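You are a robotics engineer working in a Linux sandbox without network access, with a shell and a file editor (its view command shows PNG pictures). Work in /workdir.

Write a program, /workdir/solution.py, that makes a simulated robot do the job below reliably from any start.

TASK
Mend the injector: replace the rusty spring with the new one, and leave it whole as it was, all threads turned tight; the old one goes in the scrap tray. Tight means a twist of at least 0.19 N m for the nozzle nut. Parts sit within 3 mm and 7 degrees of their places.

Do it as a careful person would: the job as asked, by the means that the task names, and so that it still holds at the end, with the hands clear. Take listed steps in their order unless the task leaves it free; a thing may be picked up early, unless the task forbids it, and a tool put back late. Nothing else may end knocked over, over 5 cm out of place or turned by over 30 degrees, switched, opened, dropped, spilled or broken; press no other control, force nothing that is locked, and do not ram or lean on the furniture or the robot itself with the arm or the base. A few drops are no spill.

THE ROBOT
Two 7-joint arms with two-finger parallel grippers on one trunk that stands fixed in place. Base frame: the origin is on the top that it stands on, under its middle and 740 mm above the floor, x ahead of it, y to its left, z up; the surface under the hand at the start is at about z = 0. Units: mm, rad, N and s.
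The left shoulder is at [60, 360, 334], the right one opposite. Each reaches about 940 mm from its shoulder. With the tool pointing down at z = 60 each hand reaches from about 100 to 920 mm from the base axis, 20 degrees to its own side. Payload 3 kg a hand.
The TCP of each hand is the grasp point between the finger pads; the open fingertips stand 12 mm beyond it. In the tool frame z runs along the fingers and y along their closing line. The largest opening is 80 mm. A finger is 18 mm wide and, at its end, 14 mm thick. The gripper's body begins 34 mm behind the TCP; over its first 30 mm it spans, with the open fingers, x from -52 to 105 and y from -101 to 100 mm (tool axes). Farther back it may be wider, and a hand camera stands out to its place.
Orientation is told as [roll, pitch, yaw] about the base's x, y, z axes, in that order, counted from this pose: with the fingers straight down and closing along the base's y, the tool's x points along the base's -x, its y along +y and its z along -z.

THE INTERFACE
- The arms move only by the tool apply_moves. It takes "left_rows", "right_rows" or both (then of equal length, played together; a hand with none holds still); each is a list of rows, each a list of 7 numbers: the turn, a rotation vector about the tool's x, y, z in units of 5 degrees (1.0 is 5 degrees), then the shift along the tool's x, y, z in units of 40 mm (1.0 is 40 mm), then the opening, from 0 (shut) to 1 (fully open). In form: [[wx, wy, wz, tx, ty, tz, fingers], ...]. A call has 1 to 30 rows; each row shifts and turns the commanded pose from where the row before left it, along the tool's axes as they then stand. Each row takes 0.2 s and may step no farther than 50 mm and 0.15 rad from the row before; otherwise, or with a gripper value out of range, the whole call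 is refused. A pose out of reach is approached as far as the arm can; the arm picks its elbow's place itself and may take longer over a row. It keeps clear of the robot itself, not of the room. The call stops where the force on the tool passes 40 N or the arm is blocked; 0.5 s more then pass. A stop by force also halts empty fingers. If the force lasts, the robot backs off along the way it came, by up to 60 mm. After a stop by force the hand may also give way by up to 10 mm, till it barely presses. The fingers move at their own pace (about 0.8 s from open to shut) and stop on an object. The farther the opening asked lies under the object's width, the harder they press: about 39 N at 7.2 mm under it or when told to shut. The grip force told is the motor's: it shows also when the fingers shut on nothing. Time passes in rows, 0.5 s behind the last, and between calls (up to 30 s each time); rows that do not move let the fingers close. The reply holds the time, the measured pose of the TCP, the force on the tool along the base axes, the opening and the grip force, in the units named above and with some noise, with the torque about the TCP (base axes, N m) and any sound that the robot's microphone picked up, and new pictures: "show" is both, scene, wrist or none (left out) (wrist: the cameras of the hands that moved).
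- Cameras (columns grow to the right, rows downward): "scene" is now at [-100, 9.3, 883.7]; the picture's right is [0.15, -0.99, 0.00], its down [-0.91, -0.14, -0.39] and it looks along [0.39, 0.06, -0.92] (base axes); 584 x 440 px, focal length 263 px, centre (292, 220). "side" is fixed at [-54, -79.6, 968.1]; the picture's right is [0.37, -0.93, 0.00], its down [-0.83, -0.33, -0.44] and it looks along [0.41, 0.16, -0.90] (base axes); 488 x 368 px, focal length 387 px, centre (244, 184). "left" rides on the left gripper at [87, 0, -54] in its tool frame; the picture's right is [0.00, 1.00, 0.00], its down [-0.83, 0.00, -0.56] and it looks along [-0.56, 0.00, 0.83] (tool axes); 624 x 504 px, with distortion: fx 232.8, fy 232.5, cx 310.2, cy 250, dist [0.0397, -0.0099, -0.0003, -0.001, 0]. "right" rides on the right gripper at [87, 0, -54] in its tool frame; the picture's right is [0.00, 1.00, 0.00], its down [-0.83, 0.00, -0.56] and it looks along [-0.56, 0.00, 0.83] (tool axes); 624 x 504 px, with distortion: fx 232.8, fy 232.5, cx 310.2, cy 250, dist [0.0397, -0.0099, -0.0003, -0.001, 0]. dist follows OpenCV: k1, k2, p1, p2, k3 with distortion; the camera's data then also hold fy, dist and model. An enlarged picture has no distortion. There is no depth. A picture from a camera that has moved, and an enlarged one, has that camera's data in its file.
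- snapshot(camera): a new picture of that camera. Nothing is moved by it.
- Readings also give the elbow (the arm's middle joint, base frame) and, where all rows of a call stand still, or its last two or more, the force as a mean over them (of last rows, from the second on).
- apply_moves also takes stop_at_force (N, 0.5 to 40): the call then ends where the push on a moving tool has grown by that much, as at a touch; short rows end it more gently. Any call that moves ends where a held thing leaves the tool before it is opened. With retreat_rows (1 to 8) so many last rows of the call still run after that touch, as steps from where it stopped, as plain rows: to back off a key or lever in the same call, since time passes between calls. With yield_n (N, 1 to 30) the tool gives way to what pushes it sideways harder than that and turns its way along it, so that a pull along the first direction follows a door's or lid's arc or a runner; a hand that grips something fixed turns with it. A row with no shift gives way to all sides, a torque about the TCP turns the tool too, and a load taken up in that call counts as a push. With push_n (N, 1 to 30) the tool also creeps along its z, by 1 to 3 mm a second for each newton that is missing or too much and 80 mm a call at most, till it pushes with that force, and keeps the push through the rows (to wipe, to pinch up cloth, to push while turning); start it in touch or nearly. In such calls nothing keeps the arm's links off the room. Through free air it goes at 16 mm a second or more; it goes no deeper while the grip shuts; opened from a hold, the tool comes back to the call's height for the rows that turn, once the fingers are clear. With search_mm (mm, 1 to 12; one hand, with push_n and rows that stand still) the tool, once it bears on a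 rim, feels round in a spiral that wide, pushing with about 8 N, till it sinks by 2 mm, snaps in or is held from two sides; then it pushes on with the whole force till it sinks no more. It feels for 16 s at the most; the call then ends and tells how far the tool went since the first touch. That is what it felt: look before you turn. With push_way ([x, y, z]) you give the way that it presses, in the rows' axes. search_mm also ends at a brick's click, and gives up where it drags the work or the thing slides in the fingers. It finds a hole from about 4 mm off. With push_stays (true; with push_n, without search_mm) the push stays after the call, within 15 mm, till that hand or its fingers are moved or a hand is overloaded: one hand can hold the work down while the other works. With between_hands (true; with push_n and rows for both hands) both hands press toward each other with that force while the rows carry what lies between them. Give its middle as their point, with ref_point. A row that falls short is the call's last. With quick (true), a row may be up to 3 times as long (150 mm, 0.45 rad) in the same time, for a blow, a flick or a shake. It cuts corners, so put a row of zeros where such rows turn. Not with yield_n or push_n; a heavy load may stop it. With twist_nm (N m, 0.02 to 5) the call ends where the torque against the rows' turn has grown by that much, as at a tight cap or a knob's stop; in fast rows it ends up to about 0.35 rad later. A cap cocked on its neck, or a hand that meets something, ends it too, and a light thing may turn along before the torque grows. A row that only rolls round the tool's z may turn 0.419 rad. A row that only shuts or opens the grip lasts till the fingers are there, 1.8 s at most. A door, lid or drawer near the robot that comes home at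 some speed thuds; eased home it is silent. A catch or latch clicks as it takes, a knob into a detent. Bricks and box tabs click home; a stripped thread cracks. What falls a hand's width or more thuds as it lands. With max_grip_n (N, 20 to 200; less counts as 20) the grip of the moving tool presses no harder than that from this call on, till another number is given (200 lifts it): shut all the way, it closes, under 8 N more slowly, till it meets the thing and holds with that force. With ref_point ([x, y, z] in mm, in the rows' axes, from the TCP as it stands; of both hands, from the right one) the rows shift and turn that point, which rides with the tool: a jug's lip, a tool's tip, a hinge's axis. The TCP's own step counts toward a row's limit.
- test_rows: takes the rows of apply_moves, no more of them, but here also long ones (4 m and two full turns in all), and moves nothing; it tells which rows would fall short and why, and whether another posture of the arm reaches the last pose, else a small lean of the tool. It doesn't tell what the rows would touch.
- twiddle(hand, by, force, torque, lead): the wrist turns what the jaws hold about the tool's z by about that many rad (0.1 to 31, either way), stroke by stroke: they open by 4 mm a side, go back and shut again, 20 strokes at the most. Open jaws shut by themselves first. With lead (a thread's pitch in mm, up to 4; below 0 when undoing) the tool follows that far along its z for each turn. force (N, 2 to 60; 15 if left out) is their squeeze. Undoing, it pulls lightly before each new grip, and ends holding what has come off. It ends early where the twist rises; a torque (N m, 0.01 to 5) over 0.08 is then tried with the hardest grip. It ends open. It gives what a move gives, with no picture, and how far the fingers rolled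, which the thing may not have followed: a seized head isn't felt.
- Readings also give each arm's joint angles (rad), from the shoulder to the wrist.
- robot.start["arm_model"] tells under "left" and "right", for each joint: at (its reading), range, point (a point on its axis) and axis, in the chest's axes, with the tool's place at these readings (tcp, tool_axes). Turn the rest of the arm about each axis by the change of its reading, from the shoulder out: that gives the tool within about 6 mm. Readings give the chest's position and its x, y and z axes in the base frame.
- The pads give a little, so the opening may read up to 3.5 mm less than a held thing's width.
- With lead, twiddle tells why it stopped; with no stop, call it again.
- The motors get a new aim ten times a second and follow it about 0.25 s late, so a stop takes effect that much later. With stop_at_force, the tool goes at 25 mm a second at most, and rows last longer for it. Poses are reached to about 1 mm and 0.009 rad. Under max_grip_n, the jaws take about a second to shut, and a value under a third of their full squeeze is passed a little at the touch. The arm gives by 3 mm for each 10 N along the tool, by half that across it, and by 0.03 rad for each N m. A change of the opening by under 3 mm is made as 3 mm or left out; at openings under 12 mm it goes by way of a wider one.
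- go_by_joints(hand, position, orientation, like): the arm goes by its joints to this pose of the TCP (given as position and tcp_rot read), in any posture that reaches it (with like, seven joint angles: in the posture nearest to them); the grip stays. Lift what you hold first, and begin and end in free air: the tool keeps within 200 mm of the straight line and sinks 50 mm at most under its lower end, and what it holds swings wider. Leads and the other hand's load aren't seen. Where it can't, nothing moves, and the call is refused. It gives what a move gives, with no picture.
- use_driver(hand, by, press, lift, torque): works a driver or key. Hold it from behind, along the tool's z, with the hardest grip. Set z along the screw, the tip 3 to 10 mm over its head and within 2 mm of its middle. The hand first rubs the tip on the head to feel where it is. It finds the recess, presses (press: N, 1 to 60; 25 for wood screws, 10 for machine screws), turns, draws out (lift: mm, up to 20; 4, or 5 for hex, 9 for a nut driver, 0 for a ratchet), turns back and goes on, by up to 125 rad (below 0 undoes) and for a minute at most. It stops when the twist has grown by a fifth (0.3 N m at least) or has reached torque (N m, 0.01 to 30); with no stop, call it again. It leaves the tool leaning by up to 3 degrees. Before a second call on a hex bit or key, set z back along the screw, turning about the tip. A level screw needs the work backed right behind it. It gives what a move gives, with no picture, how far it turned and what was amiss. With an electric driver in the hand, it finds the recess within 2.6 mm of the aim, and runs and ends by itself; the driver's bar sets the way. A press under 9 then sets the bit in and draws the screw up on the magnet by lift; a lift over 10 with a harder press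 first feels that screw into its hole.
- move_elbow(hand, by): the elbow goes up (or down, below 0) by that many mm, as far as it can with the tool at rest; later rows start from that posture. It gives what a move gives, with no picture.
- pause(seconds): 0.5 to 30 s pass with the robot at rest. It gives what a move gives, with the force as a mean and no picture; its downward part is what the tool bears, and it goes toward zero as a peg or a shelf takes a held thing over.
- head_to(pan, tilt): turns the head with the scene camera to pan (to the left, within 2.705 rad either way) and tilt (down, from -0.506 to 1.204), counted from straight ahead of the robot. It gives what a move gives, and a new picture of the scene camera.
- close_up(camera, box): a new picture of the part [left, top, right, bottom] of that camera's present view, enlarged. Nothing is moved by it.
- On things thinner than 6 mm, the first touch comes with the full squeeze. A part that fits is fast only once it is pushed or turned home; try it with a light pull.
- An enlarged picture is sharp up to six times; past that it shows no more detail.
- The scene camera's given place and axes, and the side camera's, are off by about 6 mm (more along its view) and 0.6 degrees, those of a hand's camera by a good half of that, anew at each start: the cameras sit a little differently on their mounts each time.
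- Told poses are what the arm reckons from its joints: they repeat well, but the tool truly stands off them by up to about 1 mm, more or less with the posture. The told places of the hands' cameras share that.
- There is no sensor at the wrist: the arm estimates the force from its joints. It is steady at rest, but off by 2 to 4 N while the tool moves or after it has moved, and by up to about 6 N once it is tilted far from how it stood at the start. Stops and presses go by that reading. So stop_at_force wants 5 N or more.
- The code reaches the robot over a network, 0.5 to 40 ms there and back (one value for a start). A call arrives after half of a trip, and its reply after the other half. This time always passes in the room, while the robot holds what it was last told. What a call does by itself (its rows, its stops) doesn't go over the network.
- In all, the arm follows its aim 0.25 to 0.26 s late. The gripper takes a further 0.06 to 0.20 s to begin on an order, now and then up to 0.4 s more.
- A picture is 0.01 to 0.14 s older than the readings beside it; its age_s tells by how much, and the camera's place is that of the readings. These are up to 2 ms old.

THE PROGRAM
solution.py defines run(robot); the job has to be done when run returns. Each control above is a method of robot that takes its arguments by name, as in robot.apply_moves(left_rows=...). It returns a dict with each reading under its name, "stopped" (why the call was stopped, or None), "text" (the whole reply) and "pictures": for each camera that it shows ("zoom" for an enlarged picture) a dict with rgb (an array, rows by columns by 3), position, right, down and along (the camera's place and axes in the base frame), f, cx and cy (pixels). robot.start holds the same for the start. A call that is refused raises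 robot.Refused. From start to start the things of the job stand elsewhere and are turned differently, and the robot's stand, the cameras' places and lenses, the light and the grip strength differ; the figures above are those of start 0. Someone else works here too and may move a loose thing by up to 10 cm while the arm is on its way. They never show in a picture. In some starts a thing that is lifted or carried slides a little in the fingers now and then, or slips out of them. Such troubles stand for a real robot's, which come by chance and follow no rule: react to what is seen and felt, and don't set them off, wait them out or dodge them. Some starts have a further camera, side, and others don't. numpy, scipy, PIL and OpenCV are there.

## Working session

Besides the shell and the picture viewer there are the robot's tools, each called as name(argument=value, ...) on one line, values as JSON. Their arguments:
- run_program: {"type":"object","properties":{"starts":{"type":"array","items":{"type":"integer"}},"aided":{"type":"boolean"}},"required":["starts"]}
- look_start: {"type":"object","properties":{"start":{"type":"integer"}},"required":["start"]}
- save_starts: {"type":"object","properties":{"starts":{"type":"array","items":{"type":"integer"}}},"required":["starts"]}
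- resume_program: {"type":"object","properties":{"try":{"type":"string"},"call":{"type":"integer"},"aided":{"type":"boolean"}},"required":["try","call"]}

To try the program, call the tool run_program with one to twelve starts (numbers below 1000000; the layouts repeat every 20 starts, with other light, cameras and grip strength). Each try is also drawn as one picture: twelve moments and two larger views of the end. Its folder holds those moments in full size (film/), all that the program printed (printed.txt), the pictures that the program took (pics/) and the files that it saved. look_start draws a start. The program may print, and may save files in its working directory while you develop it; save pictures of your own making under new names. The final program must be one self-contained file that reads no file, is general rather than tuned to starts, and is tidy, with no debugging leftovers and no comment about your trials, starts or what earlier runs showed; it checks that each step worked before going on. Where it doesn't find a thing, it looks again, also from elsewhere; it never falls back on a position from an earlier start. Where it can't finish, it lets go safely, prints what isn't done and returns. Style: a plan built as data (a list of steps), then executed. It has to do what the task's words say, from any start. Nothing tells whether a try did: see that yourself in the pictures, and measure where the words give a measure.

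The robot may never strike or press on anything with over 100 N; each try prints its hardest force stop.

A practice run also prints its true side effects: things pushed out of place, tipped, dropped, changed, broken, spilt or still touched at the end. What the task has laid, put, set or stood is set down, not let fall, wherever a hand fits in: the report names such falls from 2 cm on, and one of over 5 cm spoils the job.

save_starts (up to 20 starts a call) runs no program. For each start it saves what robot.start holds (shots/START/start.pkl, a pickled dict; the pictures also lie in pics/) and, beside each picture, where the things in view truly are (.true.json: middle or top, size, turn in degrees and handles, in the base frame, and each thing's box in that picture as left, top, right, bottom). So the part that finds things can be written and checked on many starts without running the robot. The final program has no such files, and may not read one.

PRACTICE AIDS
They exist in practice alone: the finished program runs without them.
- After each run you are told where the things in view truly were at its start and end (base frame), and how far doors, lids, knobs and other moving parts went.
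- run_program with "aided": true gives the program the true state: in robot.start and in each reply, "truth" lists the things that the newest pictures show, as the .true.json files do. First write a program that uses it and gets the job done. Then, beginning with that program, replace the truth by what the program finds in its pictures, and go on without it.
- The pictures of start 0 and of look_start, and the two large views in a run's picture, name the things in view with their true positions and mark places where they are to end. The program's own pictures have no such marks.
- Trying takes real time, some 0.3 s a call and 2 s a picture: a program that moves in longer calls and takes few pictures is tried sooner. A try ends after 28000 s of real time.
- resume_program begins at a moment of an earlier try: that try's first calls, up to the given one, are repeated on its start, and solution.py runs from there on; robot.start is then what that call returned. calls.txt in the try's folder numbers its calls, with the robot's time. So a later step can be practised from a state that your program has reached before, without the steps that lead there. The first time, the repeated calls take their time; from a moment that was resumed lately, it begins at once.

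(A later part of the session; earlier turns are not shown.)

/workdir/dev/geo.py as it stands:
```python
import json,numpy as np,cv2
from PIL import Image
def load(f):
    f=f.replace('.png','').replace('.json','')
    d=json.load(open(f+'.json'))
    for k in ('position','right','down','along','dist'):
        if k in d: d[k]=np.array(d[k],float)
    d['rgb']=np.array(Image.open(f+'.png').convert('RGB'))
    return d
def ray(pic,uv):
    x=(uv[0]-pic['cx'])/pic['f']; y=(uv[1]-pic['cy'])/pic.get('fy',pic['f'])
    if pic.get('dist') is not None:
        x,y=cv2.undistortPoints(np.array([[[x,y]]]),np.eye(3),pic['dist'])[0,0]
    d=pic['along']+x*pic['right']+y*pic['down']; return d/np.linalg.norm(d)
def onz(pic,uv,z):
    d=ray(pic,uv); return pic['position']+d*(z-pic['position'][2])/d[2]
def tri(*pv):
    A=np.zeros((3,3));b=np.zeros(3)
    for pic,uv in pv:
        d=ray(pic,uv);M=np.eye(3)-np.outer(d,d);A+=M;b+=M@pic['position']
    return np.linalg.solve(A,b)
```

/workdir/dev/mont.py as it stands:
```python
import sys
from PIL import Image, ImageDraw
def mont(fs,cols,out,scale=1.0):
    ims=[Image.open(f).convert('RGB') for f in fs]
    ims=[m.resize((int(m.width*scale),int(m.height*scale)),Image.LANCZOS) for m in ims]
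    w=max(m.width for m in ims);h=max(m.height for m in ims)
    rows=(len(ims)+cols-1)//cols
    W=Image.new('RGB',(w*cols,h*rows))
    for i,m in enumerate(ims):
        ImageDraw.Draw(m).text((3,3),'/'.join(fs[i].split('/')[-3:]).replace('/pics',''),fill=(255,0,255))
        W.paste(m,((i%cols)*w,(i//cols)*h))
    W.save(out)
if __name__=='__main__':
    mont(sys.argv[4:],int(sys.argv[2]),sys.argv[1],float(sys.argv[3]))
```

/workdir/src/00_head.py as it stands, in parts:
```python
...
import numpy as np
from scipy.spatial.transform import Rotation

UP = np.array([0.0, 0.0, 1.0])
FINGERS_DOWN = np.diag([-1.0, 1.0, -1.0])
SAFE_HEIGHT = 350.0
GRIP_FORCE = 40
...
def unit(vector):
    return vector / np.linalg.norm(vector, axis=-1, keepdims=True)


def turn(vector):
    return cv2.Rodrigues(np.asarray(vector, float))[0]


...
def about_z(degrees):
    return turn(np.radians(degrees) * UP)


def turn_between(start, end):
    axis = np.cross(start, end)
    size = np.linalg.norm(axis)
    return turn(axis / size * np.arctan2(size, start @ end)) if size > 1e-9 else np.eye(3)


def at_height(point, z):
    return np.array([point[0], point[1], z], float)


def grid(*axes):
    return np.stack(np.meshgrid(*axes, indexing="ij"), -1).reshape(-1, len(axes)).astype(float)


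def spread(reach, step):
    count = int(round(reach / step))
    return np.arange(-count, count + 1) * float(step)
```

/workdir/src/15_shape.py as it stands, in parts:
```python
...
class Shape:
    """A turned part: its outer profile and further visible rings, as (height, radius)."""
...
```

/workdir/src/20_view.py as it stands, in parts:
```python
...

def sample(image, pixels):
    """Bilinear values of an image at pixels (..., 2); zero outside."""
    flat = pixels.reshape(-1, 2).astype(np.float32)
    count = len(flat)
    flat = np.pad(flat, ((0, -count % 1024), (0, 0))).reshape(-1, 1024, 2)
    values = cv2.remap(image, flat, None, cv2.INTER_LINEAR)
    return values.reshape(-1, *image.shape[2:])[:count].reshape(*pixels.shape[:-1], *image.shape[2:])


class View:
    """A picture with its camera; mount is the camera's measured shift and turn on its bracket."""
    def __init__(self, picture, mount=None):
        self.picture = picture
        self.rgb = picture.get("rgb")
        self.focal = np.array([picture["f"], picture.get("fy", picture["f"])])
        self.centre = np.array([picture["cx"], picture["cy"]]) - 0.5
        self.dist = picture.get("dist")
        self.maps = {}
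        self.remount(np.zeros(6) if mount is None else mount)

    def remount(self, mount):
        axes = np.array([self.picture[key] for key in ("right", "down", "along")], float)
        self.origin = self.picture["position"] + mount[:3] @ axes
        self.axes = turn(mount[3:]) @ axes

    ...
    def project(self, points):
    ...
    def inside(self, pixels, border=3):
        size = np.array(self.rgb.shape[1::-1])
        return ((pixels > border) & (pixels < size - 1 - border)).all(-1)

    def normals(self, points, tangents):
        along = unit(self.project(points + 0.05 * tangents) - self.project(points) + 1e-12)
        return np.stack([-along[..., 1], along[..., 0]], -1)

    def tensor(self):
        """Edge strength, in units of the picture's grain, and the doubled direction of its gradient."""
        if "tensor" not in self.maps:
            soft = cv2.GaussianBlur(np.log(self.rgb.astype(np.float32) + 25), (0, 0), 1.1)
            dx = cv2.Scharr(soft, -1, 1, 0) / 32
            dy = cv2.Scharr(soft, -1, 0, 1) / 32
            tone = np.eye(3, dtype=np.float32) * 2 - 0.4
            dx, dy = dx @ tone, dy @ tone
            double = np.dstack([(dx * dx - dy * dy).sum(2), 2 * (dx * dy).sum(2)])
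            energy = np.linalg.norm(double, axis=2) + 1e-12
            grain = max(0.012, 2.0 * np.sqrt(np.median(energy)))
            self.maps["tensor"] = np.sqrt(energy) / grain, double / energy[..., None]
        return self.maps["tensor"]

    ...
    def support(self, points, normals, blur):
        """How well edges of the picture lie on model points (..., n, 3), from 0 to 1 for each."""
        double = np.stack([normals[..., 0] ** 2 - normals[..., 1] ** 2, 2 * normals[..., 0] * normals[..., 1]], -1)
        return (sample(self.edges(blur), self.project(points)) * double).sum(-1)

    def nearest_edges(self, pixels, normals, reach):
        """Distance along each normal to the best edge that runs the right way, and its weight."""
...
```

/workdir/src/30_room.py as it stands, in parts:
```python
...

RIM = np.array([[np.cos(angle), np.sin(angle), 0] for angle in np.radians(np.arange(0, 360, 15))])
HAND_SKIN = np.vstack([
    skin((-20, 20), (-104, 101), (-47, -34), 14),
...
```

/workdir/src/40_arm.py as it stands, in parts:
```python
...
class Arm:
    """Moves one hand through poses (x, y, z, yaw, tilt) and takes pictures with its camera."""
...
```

```bash
cd /workdir; ls runs/014_start12/film; python3 dev/mont.py /tmp/m.png 3 1 $(ls runs/014_start12/film/* | tail -3) $(ls runs/014_start2/pics/*scene.png | tail -2) $(ls runs/014_start6/pics/*scene.png | tail -1)
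```

```text
00_0s.png
01_0s.png
02_0s.png
03_5s.png
04_5s.png
05_5s.png
06_5s.png
07_5s.png
08_5s.png
09_8s.png
10_8s.png
11_8s.png
```

View /tmp/m.png

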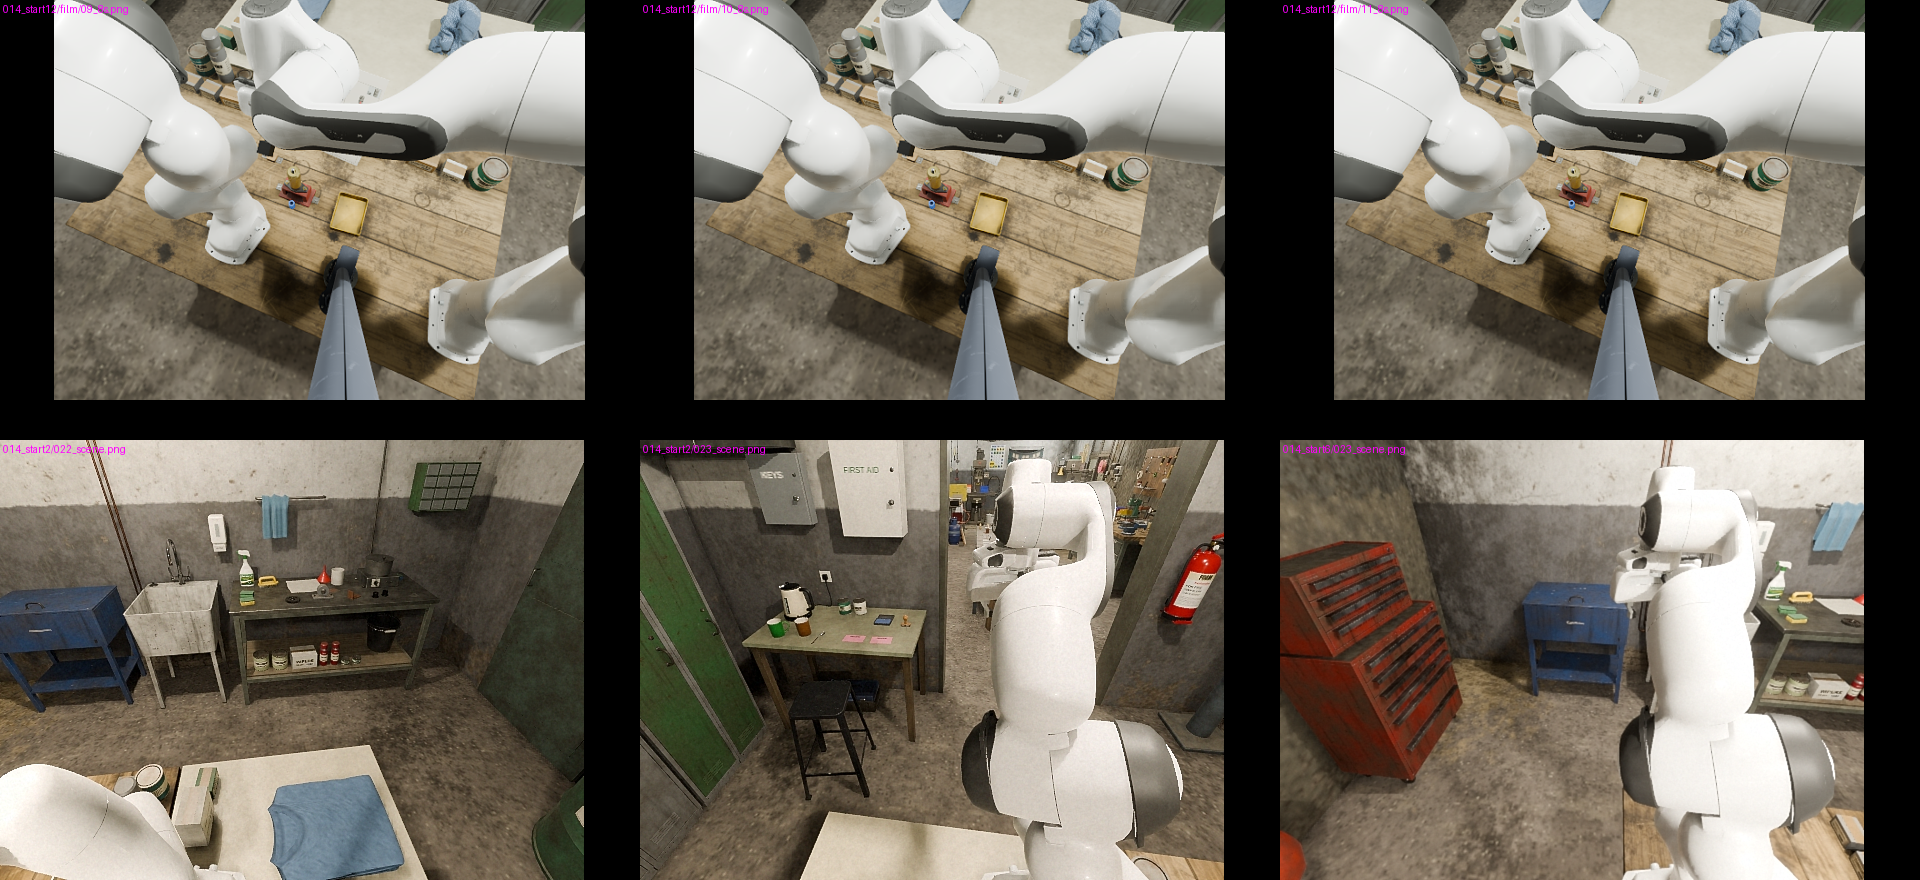

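```bash
cd /workdir; cat >> src/15_shape.py <<'E'


BODY = Shape([(0, 18), (14.7, 18), (16, 17), (16, 15), (26.6, 15), (28, 13.6), (28, 4.6), (34.5, 4.6), (36, 3.4)])
SPRING = Shape([(0, 10), (30, 10)], marks=[(30, 5.6)])
SEAT = Shape([(0, 3.6), (1, 4.6), (6, 4.6), (6, 10), (12.6, 10), (14, 8.7), (14, 3), (28.4, 3), (30, 1.8)])
CAGE = Shape([(0, 14), (47.3, 14), (48, 13.4)], marks=[(18.2, 14), (22, 14), (39.5, 14), (40.4, 14), (48, 4.7)])
NOZZLE = Shape([(0, 13), (12.7, 13), (14, 12), (14, 5), (34, 5), (36, 3.6), (36, 1.5), (39, 0.6)], marks=[(8.4, 13)])
NUT = Shape([(0, 18.5), (43, 18.5), (43, 19.2), (72, 19.2), (72, 18.5), (79, 18.5), (81, 16.5)],
            marks=[(72.8, 18.5), (75.3, 18.5), (81, 7)], unseen=[(43, 18.5), (43, 19.2), (72, 19.2), (72, 18.5)])


@dataclass
class Solid:
    """A shape at a place: the middle of its foot and the direction of its axis."""

    shape: Shape
    foot: np.ndarray
    axis: np.ndarray = field(default_factory=UP.copy)
    score: float = 0.0

    def at(self, height):
        return self.foot + height * self.axis

    @property
    def top(self):
        return self.at(self.shape.height)

    @property
    def lean(self):
        return np.degrees(np.arccos(np.clip(self.axis[2], -1, 1)))

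    def hull(self, margin=0.0):
        """Points on a cylinder around it."""
        rim = RIM[::2] @ turn_between(UP, self.axis).T * (self.shape.radius + margin)
        return np.vstack([self.at(height) + rim for height in np.linspace(-margin, self.shape.height + margin, 4)])

    def holds(self, points):
        return self.shape.holds((points - self.foot) @ turn_between(UP, self.axis), -0.2)

    def outline(self, view, others=(), pitch=1.0):
        """Points and tangents of the edges that neither other solids nor the fingers hide."""
        axes = turn_between(UP, self.axis)
        points, tangents = self.shape.outline((view.origin - self.foot) @ axes, pitch)
        points, tangents = self.foot + points @ axes.T, tangents @ axes.T
        rays = points[:, None] + np.geomspace(0.7, 110, 40)[:, None] * unit(view.origin - points)[:, None]
        hidden = view.in_hand(rays)
        for other in others:
            hidden |= other.holds(rays)
        seen = ~hidden.any(1) & view.inside(view.project(points))
        return points[seen], tangents[seen]

    def moved(self, pivot, axes, change):
        """A copy, shifted and turned about the pivot along the given axes."""
        spin = turn(axes @ change[3:])
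        return Solid(self.shape, pivot + spin @ (self.foot - pivot) + axes @ change[:3], spin @ self.axis)
E
python3 - <<'E'
s=open('/workdir/src/30_room.py').read()
rim="RIM = np.array([[np.cos(angle), np.sin(angle), 0] for angle in np.radians(np.arange(0, 360, 15))])\n"
s=s.replace(rim,''); open('/workdir/src/30_room.py','w').write(s)
s=open('/workdir/src/00_head.py').read()
s=s.replace("SAFE_HEIGHT",rim+"SAFE_HEIGHT"); open('/workdir/src/00_head.py','w').write(s)
s=open('/workdir/src/20_view.py').read()
s=s.replace('''        self.maps = {}
''','''        self.maps = {}
        self.tcp = self.tool_axes = self.gap = None
''')
s=s.replace('''    def normals(self''','''    def in_hand(self, points):
        """Which points lie in the fingers or the body of the hand that carries this camera."""
        if self.tcp is None:
            return np.zeros(points.shape[:-1], bool)
        x, y, z = np.moveaxis((points - self.tcp) @ self.tool_axes, -1, 0)
        depth, back = np.abs(y) - self.gap / 2, np.clip(-5 - z, 0, 20)
        finger = (np.abs(x) < 10 + 0.1 * back) & (z < 13) & (depth > 0.3 * back - 0.5) & (depth < 15 + 0.8 * back)
        return finger | ((z < -33) & (np.abs(x) < 22))

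    def normals(self''')
open('/workdir/src/20_view.py','w').write(s)
E
cat > src/25_fit.py <<'E'


def shifted(points, pivot, axes, changes):
    """Points (n, 3) under each of the changes (m, 6), as Solid.moved makes them."""
    spins = Rotation.from_rotvec(changes[:, 3:] @ axes.T).as_matrix()
    return (points - pivot) @ spins.swapaxes(1, 2) + (pivot + changes[:, :3] @ axes.T)[:, None]


def fit(view, guess, span, doubt, pivot=None, axes=np.eye(3), others=()):
    """Lay the outline of a solid on the edges of a picture.

    The three shifts and three turns are searched as far as span and then refined, each held to the
    guess as firmly as its doubt says. The result carries the share of the outline that was found.
    """
    pivot = guess.top if pivot is None else pivot
    span, doubt = np.array(span, float), np.array(doubt, float)
    pixel = view.depth(guess.at(guess.shape.height / 2)) / view.focal[0]
    lever = np.array([1, 1, 1] + [max(np.linalg.norm(guess.hull() - pivot, axis=1))] * 3)
    change = np.zeros(6)

    def outline(pitch):
        points, tangents = guess.moved(pivot, axes, change).outline(view, others, pitch)
        return points, view.normals(points, tangents), pivot + axes @ change[:3]

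    reach = span * lever
    step = max(1.5 * pixel, (np.prod(2 * reach[reach > 0]) / 2500) ** (1 / np.count_nonzero(reach)))
    while True:
        points, normals, centre = outline(max(1.5, step))
        if len(points) < 12:
            return Solid(guess.shape, guess.foot, guess.axis)
        changes = grid(*[spread(far, step) for far in reach]) / lever
        blur = max(1.5, round(0.6 * step / pixel))
        change = change + changes[view.support(shifted(points, centre, axes, changes), normals, blur).mean(1).argmax()]
        if step < 3 * pixel:
            break
        reach, step = np.minimum(reach, 1.5 * step), step / 2.5

    probes = np.vstack([np.zeros(6), np.diag(0.05 / lever)])
    for window in (5, 4, 3, 2.5, 2):
        points, normals, centre = outline(0.8)
        if len(points) < 12:
            return Solid(guess.shape, guess.foot, guess.axis)
        pixels = view.project(shifted(points, centre, axes, probes))
        rates = ((pixels[1:] - pixels[0]) * normals).sum(2).T / (0.05 / lever)
        offsets, weights = view.nearest_edges(pixels[0], normals, window)
        weights = weights / (1 + (2.5 * offsets / window) ** 2) * 60 / len(points)
        change = change + np.linalg.solve((rates.T * weights) @ rates + np.diag(doubt ** -2),
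                                          rates.T @ (weights * offsets) - change / doubt ** 2)
    found = guess.moved(pivot, axes, change)
    found.score = float(view.support(points, normals, 1.5).mean())
    return found


def calibrate(views, sightings, height):
    """The camera's mount and the place of a point at a known height, from its places in several views."""
    seen = [view.axes @ (point - view.origin) for view, point in zip(views, sightings)]

    def misses(values):
        parts = [values[:6] / [4, 4, 6, 0.008, 0.008, 0.008]]
        for view, local in zip(views, seen):
            view.remount(values[:6])
            miss = view.axes @ (np.array([*values[6:], height]) - view.origin) - local
            along = unit(local) * (miss @ unit(local))
            parts.append((miss - along) / 0.3 + along / (0.006 * np.linalg.norm(local)))
        return np.concatenate(parts)

    result = least_squares(misses, [0] * 6 + list(np.mean(sightings, 0)[:2]), loss="soft_l1", f_scale=2.0)
    worst = np.abs(misses(result.x)[6:]).reshape(-1, 3).max(1)
    return result.x[:6], np.array([*result.x[6:], height]), worst
E
sed -i 's/^from scipy.spatial.transform import Rotation/from scipy.optimize import least_squares\nfrom scipy.spatial.transform import Rotation/' src/00_head.py
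cat > dev/lib.py <<'E'
import sys,pickle,glob,time,json
for f in sorted(glob.glob('/workdir/src/*.py')): exec(compile(open(f).read(),f,'exec'))
from PIL import Image,ImageDraw
np.set_printoptions(suppress=True,linewidth=200,precision=2)
def overlay(v,solids,others=(),col=(0,255,0),im=None):
    im=v.rgb.copy() if im is None else im
    for s in solids:
        P,T=s.outline(v,others,1.2)
        for u in v.project(P): im[int(round(u[1])):int(round(u[1]))+2,int(round(u[0])):int(round(u[0]))+2]=col
    return im
def sheet(ims,cols=4,w=468,out='/tmp/m.png',labels=None):
    h=int(w*ims[0].shape[0]/ims[0].shape[1]); W=Image.new('RGB',(w*cols,h*((len(ims)+cols-1)//cols)))
    for i,m in enumerate(ims):
        m=Image.fromarray(m).resize((w,h),Image.LANCZOS)
        if labels: ImageDraw.Draw(m).text((3,3),str(labels[i]),fill=(255,0,255))
        W.paste(m,(w*(i%cols),h*(i//cols)))
    W.save(out)
class Fake:
    def __init__(s,start): s.start=start
def surveys():
    for f in sorted(glob.glob('/workdir/runs/01[345]_*/survey.pkl'),key=lambda f:int(f.split('start')[1].split('/')[0])):
        yield int(f.split('start')[1].split('/')[0]),pickle.load(open(f,'rb'))
E
cat > /tmp/t.py <<'E'
exec(open('/workdir/dev/lib.py').read())
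ims=[]
for s,d in surveys():
    a=Arm(Fake(d['start']),d['hand']); c=np.array(d['truth']['nozzle nut']['centre'],float); t0=time.time()
    V=[a.view(p) for p in d['zoom']]; F=[]
    g=Solid(NUT,at_height(c,85)+[4,-3,0])
    for v in V:
        F.append(fit(v,g,[14,14,12,0,0,0],[20,20,20,.01,.01,1e-3],others=[Solid(NOZZLE,at_height(c,144))]))
    m,p,w=calibrate(V,[f.top for f in F],166)
    print(s,'mount',m[:3],np.degrees(m[3:]),'err',(p-c)[:2],'worst',w.round(1),'score',np.array([f.score for f in F]),round(time.time()-t0,1))
    if s in(0,4):
        for v,f in zip(V,F): ims.append(overlay(v,[Solid(NUT,at_height(p,85))]))
sheet(ims)
E
python3 /tmp/t.py
```

```text
0 mount [ 0.45 -2.01  3.76] [-0.21 -0.24 -0.16] err [-0.05  0.27] worst [0.6 0.4 0.5 0.6 0.4 0.7] score [0.79 0.79 0.8  0.75 0.74 0.73] 1.6
1 mount [ 1.1  -4.9   0.76] [ 0.29 -0.04  0.  ] err [ 0.15 -1.06] worst [0.4 0.8 0.4 0.6 0.7 0.7] score [0.79 0.83 0.82 0.77 0.82 0.74] 1.4
2 mount [ 4.02  1.46 -1.51] [ 0.1  -0.01  0.08] err [ 0.06 -0.43] worst [0.5 0.6 0.5 0.4 0.6 0.4] score [0.82 0.84 0.81 0.79 0.82 0.81] 1.3
3 mount [ 1.71 -4.44  0.52] [-0.32  0.13  0.13] err [0.01 0.36] worst [0.3 0.2 0.3 0.2 0.2 0.2] score [0.79 0.84 0.81 0.8  0.85 0.82] 1.4
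4 mount [ 0.81 -0.43 10.11] [-0.13  0.14  0.11] err [ 0.38 -0.59] worst [0.4 0.3 0.4 0.5 0.4 0.5] score [0.85 0.87 0.85 0.8  0.82 0.85] 1.2
5 mount [-0.37 -0.89  4.34] [0.02 0.13 0.07] err [ 0.72 -0.51] worst [0.8 0.7 0.4 0.8 0.3 0.5] score [0.83 0.86 0.85 0.8  0.85 0.76] 1.4
6 mount [ 1.39 -3.29  1.34] [-0.24  0.08  0.07] err [0.21 0.  ] worst [0.3 0.6 0.6 0.8 0.3 0.3] score [0.82 0.82 0.82 0.74 0.79 0.74] 1.4
7 mount [-1.28  0.82  0.4 ] [-0.24  0.13  0.06] err [ 0.39 -0.  ] worst [0.3 0.4 0.4 0.4 0.2 0.2] score [0.84 0.88 0.84 0.85 0.86 0.84] 1.4
8 mount [-2.58 -1.95 -3.51] [-0.29  0.11  0.02] err [0.4  0.68] worst [1.5 0.8 0.8 0.8 1.4 0.4] score [0.75 0.79 0.77 0.79 0.8  0.77] 1.4
9 mount [0.69 0.55 5.96] [0.2  0.1  0.09] err [-0.19 -0.97] worst [0.3 0.4 0.7 0.6 0.4 0.4] score [0.84 0.86 0.84 0.79 0.87 0.86] 1.4
10 mount [ 1.55  2.92 -1.22] [ 0.46 -0.04  0.02] err [-0.61  0.09] worst [0.9 0.6 0.5 0.7 0.5 0.4] score [0.81 0.83 0.82 0.79 0.83 0.77] 1.6
11 mount [ 3.4   0.9  -0.71] [-0.44 -0.14 -0.02] err [-0.62 -0.07] worst [0.6 0.5 0.5 0.2 0.4 0.4] score [0.76 0.82 0.76 0.79 0.82 0.78] 1.4
13 mount [3.89 2.72 2.07] [-0.25  0.04  0.11] err [-0.36  0.61] worst [0.3 0.5 0.3 0.4 0.3 0.4] score [0.81 0.84 0.79 0.78 0.83 0.82] 1.3
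14 mount [ 1.43 -1.6  -2.48] [ 0.16 -0.02  0.02] err [-0.27  0.16] worst [0.2 0.4 0.7 0.1 0.5 0.3] score [0.78 0.8  0.73 0.73 0.8  0.77] 1.3
```

```bash
cd /workdir; cat > /tmp/t.py <<'E'
exec(open('/workdir/dev/lib.py').read())
ims=[]
for s,d in surveys():
    a=Arm(Fake(d['start']),d['hand']); T=d['truth']; c=np.array(T['nozzle nut']['centre'],float)
    V=[a.view(p) for p in d['zoom']]
    F=[fit(v,Solid(NUT,at_height(c,85)),[14,14,14,0,0,0],[20,20,20,.01,.01,1e-3]) for v in V]
    a.mount,p,w=calibrate(V,[f.top for f in F],166)
    pickle.dump(a.mount,open(f'/tmp/mount{s}.pkl','wb'))
    W=[a.view(p) for p in d['full']]
    def col(P,views=W):
        out=[]
        for v in views:
            u=v.project(np.array(P,float)); k=v.inside(u)&(u[:,1]<305); out+=list(sample(v.rgb.astype(np.float32),u)[k])
        x=np.log(np.array(out)+10); return np.median(np.c_[x[:,0]-x[:,1],x[:,1]-x[:,2]],0)
    loc=lambda t,P:np.array(P,float)@about_z(T[t]['yaw']).T+at_height(T[t]['centre'],0)
    print(s,'wood',col(at_height(c,0)+150*RIM),'red',col(loc('nozzle nut',grid([-48,48],[-26,26],[9]))),'nut',col(at_height(c,0)+grid([0],[0],[110,130,150])),'rim',col(loc('scrap tray',np.vstack([grid([-63,63],[-30,0,30],[27]),grid([-40,0,40],[-48,48],[27])]))),'floor',col(loc('scrap tray',grid([-30,30],[-20,20],[4]))),'blue',col(loc('new spring',grid([-4,4],[-4,4],[15]))),'leaf',col(loc('leaflet',grid([-203,203],[-80,-70],[35]))))
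    if s in(1,4,9,11): ims+=[v.rgb[:330] for v in W]
sheet(ims,3,624)
E
python3 /tmp/t.py
```

```text
0 wood [0.17 0.3 ] red [0.41 0.17] nut [0.11 0.35] rim [0.18 0.53] floor [0.13 0.31] blue [-0.26 -0.27] leaf [0.03 0.05]
1 wood [0.18 0.33] red [0.4  0.19] nut [0.12 0.32] rim [0.2  0.63] floor [0.17 0.45] blue [-0.26 -0.23] leaf [0.05 0.08]
2 wood [0.15 0.28] red [0.41 0.15] nut [0.08 0.29] rim [0.17 0.49] floor [0.11 0.27] blue [-0.41 -0.35] leaf [0.02 0.03]
3 wood [0.15 0.26] red [0.38 0.14] nut [0.09 0.39] rim [0.16 0.53] floor [0.14 0.4 ] blue [-0.3  -0.28] leaf [0.01 0.05]
4 wood [0.18 0.26] red [0.41 0.14] nut [0.12 0.31] rim [0.2 0.6] floor [0.19 0.49] blue [-0.22 -0.23] leaf [0.07 0.07]
5 wood [0.18 0.25] red [0.4  0.13] nut [0.11 0.27] rim [0.23 0.64] floor [0.15 0.28] blue [-0.18 -0.3 ] leaf [0.06 0.07]
6 wood [0.07 0.2 ] red [0.26 0.1 ] nut [0.01 0.22] rim [0.11 0.53] floor [0.07 0.32] blue [-0.27 -0.26] leaf [-0.05  0.01]
7 wood [0.13 0.26] red [0.38 0.12] nut [0.07 0.33] rim [0.15 0.66] floor [0.13 0.5 ] blue [-0.25 -0.33] leaf [-0.    0.02]
8 wood [0.17 0.28] red [0.4  0.16] nut [0.11 0.3 ] rim [0.17 0.43] floor [0.12 0.26] blue [-0.28 -0.28] leaf [0.03 0.05]
9 wood [0.12 0.23] red [0.34 0.12] nut [0.05 0.23] rim [0.12 0.32] floor [0.07 0.18] blue [-0.15 -0.17] leaf [0.01 0.04]
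10 wood [0.15 0.26] red [0.4  0.12] nut [0.07 0.29] rim [0.16 0.56] floor [0.14 0.39] blue [-0.32 -0.3 ] leaf [0.02 0.04]
11 wood [0.12 0.22] red [0.33 0.11] nut [0.05 0.25] rim [0.14 0.44] floor [0.13 0.36] blue [-0.24 -0.25] leaf [0.01 0.04]
13 wood [0.11 0.21] red [0.33 0.09] nut [0.05 0.25] rim [0.13 0.44] floor [0.09 0.25] blue [-0.24 -0.26] leaf [0.   0.03]
14 wood [0.18 0.3 ] red [0.41 0.18] nut [0.11 0.32] rim [0.19 0.48] floor [0.12 0.24] blue [-0.25 -0.24] leaf [0.04 0.06]
```

View /tmp/m.png

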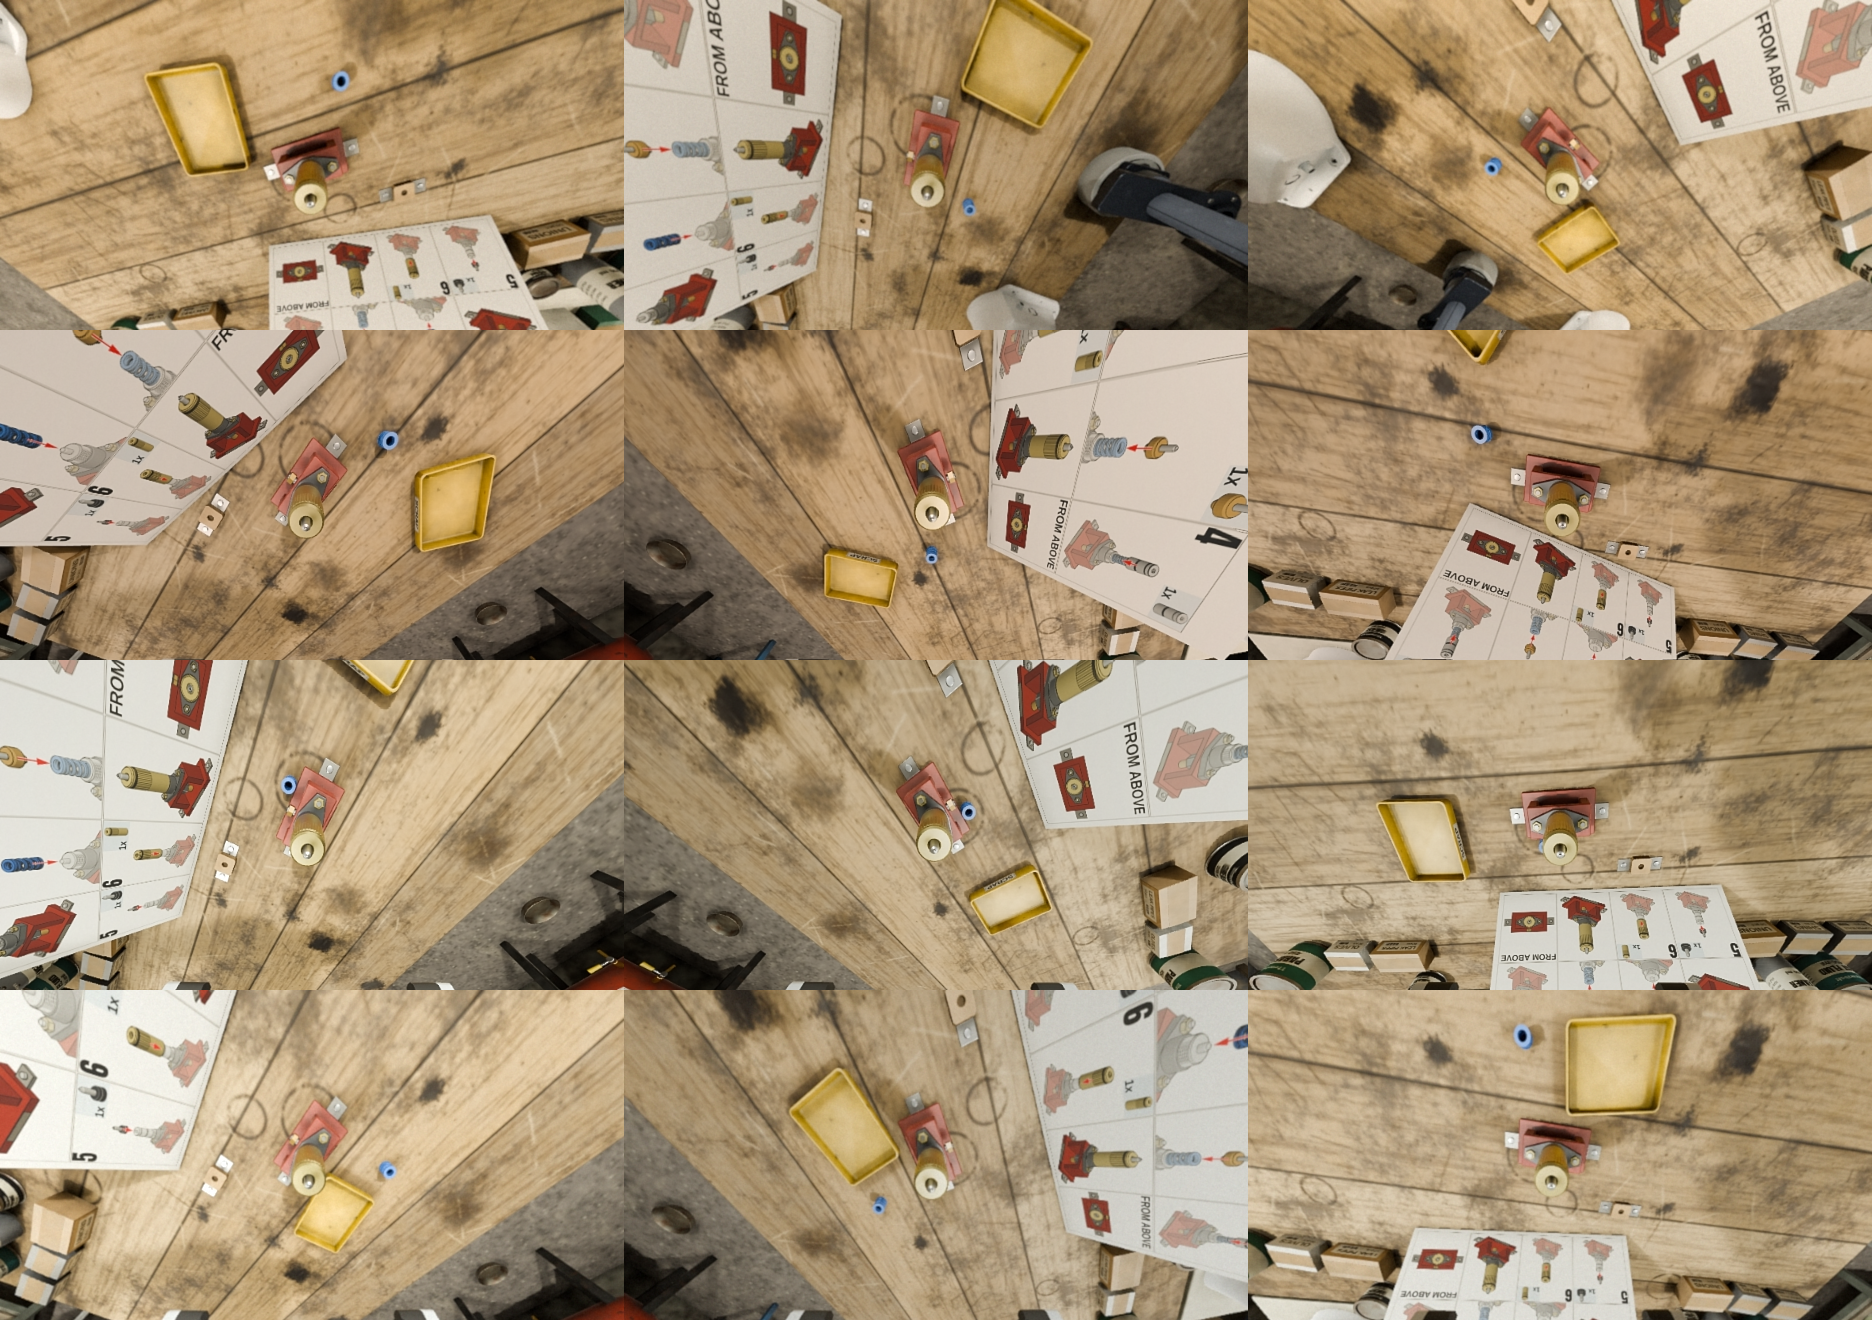

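```bash
cd /workdir; python3 - <<'E'
s=open('/workdir/src/20_view.py').read()
s=s.replace('''    def tensor(self):''','''    def colour(self, name, blur):
        """How much each pixel is of a colour, from 0 to 1, and whether it shows the room rather than the hand."""
        if (name, blur) not in self.maps:
            red, green, blue = np.moveaxis(np.log(self.rgb.astype(np.float32) + 15), 2, 0)
            by_warmth, by_gold, level = COLOURS[name]
            share = np.clip(by_warmth * (red - green) + by_gold * (green - blue) + level, 0, 1)
            valid = np.ones_like(share)
            if self.tcp is not None:
                valid[max(0, int(self.project(self.tcp + 16 * self.tool_axes[:, 2])[1])):] = 0
            self.maps[name, blur] = np.dstack([cv2.GaussianBlur(share, (0, 0), blur) * valid, valid])
        return self.maps[name, blur]

    def tensor(self):''')
s=s.replace('''def sample(image''','''COLOURS = {"red": (8, -5.6, -0.5), "yellow": (-3.6, 3, -0.1), "blue": (-3.5, -3.5, 0.0), "pale": (0, -4, 1.1)}


def sample(image''')
open('/workdir/src/20_view.py','w').write(s)
E
cat > src/27_search.py <<'E'


def frame(half_x, half_y, z):
    """Points round a level rectangle."""
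    parts = np.linspace(-0.8, 0.8, 4)
    return np.vstack([grid([-half_x, half_x], parts * half_y, [z]), grid(parts * half_x, [-half_y, half_y], [z])])


def on_leaflet(across, up):
    """Points in the plane of the leaflet, from the middle of its lower edge."""
    return grid(across, up) @ np.array([[1, 0, 0], [0, 0.5, 0.866]])


# A pattern is a list of (colour, points that have it, points that lack it); all its entries have to hold.
STAND_FROM_AFAR = [("red", 25 * RIM[::3] + 35 * UP, 110 * RIM[::2]),
                   ("yellow", grid([0], [0], [110, 125, 140]), 60 * RIM[::3] + 125 * UP)]
STAND_PATTERN = [("red", np.vstack([frame(50, 28, 9), grid([-36, 36], [-17, 17], [57])]), frame(66, 44, 0))]
TRAY_PATTERN = [("yellow", frame(62, 47, 24), np.vstack([frame(74, 59, 24), frame(36, 22, 4)]))]
SPRING_PATTERN = [("blue", np.vstack([8 * RIM[::4] + 28 * UP, 6 * RIM[::8] + 12 * UP]), 30 * RIM[::3] + 15 * UP)]
LEAFLET_PATTERN = [("pale", on_leaflet(spread(190, 38), [12]), grid(spread(190, 38), [-12], [0]))] + [
    ("pale", on_leaflet([side * 201], spread(50, 20) + 70), on_leaflet([side * 222], spread(50, 20) + 70))
    for side in (-1, 1)]


def placed(points, places):
    """Points (n, 3) put at places (m, 3) of x, y and yaw."""
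    cos, sin = np.cos(np.radians(places[:, 2:])), np.sin(np.radians(places[:, 2:]))
    x, y, z = points.T
    return np.stack([places[:, :1] + cos * x - sin * y, places[:, 1:2] + sin * x + cos * y, z + 0 * cos], -1)


def pattern_score(views, pattern, places, blur):
    scores = []
    for colour, *groups in pattern:
        shares = []
        for points in (placed(group, places) for group in groups):
            sums = sum(sample(view.colour(colour, blur), view.project(points)).mean(1) for view in views)
            shares.append(sums[:, 0] / np.maximum(sums[:, 1], 0.5))
        scores.append(shares[0] - shares[1])
    return np.min(scores, 0) * 0.6 + np.mean(scores, 0) * 0.4


def search(views, pattern, places, steps):
    """The place (x, y, yaw) at which a pattern shows best, refined from a coarse grid, and its score."""
    scores = np.concatenate([pattern_score(views, pattern, part, steps[0] / 4)
                             for part in np.array_split(places, len(places) // 8000 + 1)])
    places, around = places[np.argsort(-scores)[:40]], grid(*[spread(step > 0, 1) * step for step in steps])
    for part in (0.6, 0.35, 0.2, 0.1):
        places = (places[:, None] + part * around).reshape(-1, 3)
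        scores = pattern_score(views, pattern, places, 1.0)
        places = places[np.argsort(-scores)[:40]]
    return places[0], scores.max()


def area(centre, reach, step, yaws=(0,)):
    places = grid(spread(reach, step), spread(reach, step), yaws)
    return places[np.hypot(*places[:, :2].T) <= reach] + at_height(centre, 0)


def bare_spots(views, centre, reach, room):
    """Spots near centre around which two views agree on flat wood, each with that much room."""
    pitch = 2.0
    ticks = spread(reach + room, pitch)
    points = (grid(ticks, ticks, [0]) + at_height(centre, 0)).reshape(len(ticks), len(ticks), 3)
    layers = []
    for view in views:
        pixels = view.project(points)
        logs = np.log(sample(view.rgb.astype(np.float32), pixels) + 15)
        grain = cv2.GaussianBlur(logs[..., 1], (0, 0), 1.3) - cv2.GaussianBlur(logs[..., 1], (0, 0), 5)
        seen = (sample(view.colour("pale", 1.0), pixels)[..., 1] > 0.99) & (view.depth(points) > 0)
        tint = cv2.GaussianBlur(-np.diff(logs, axis=2), (0, 0), 1.5)
        wooden = seen & (np.abs(tint - np.median(tint[seen], 0)).max(2) < 0.12)
        layers.append((grain, wooden))
    bare = np.zeros(points.shape[:2], bool)
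    for (first, wooden), (second, also) in itertools.combinations(layers, 2):
        product, power = (cv2.GaussianBlur(each, (0, 0), 5) for each in (2 * first * second, first ** 2 + second ** 2))
        bare |= wooden & also & (product + 1e-4 > 0.5 * (power + 1e-4))
    bare = cv2.medianBlur(bare.astype(np.uint8), 5)
    free = cv2.distanceTransform(np.pad(bare, 1), cv2.DIST_L2, 3)[1:-1, 1:-1] * pitch
    return points[::5, ::5][free[::5, ::5] > room], bare
E
cat > /tmp/t.py <<'E'
exec(open('/workdir/dev/lib.py').read())
from geo import tri
ims=[]
for s,d in surveys():
    a=Arm(Fake(d['start']),d['hand']); T=d['truth']; c=np.array(T['nozzle nut']['centre'],float); a.mount=pickle.load(open(f'/tmp/mount{s}.pkl','rb'))
    W=[a.view(p) for p in d['full']]; t0=time.time()
    if s==1: print('mast foot',tri((d['full'][1],(490,185)),(d['full'][2],(227,272))), 'mast',[ (z,__import__('geo').onz(d['full'][1],(600,222),z).round()) for z in (50,100,150,200)])
    def rep(n,r,mod,off=0):
        t=T[n]; e=r[0][:2]-(np.array(t['centre'][:2])+about_z(t['yaw'])[:2,1]*off); return f"{n[-6:]} {e.round(0)} {((r[0][2]-t['yaw']+mod/2)%mod-mod/2):.0f} {r[1]:.2f}"
    S=[View(p) for k,p in d['start']['pictures'].items() if k in('scene',)]
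    o=[rep('nozzle nut',search(S,STAND_FROM_AFAR,area((450,0),560,12),(12,12,0)),1)]
    o.append(rep('nozzle nut',search(W,STAND_PATTERN,area(c,0,1,range(0,180,6)),(2,2,6)),180))
    o.append(rep('scrap tray',search(W,TRAY_PATTERN,area(c,400,10,range(0,180,12)),(10,10,12)),180))
    o.append(rep('new spring',search(W,SPRING_PATTERN,area(c,350,6),(6,6,0)),1))
    P=area(c,400,14,range(0,360,6)); away=unit(P[:,:2]-c[:2]+1e-6); P=P[-np.sin(np.radians(P[:,2]))*away[:,0]+np.cos(np.radians(P[:,2]))*away[:,1]>0.4]
    o.append(rep('leaflet',search(W,LEAFLET_PATTERN,P,(14,14,6)),360,-96.5))
    sp,bare=bare_spots(W,c,280,40)
    im=np.dstack([bare*200]*3).astype(np.uint8)
    for p in sp: i,j=((p-c)[:2]/2+160).round().astype(int); im[i-1:i+1,j-1:j+1]=(0,160,0)
    ims.append(im[::-1,::-1].copy())
    print(s,' | '.join(o),round(time.time()-t0,1))
sheet(ims,5,321)
E
python3 /tmp/t.py
```

```text
Traceback (most recent call last):
  File "/tmp/t.py", line 2, in <module>
    from geo import tri
ModuleNotFoundError: No module named 'geo'
```

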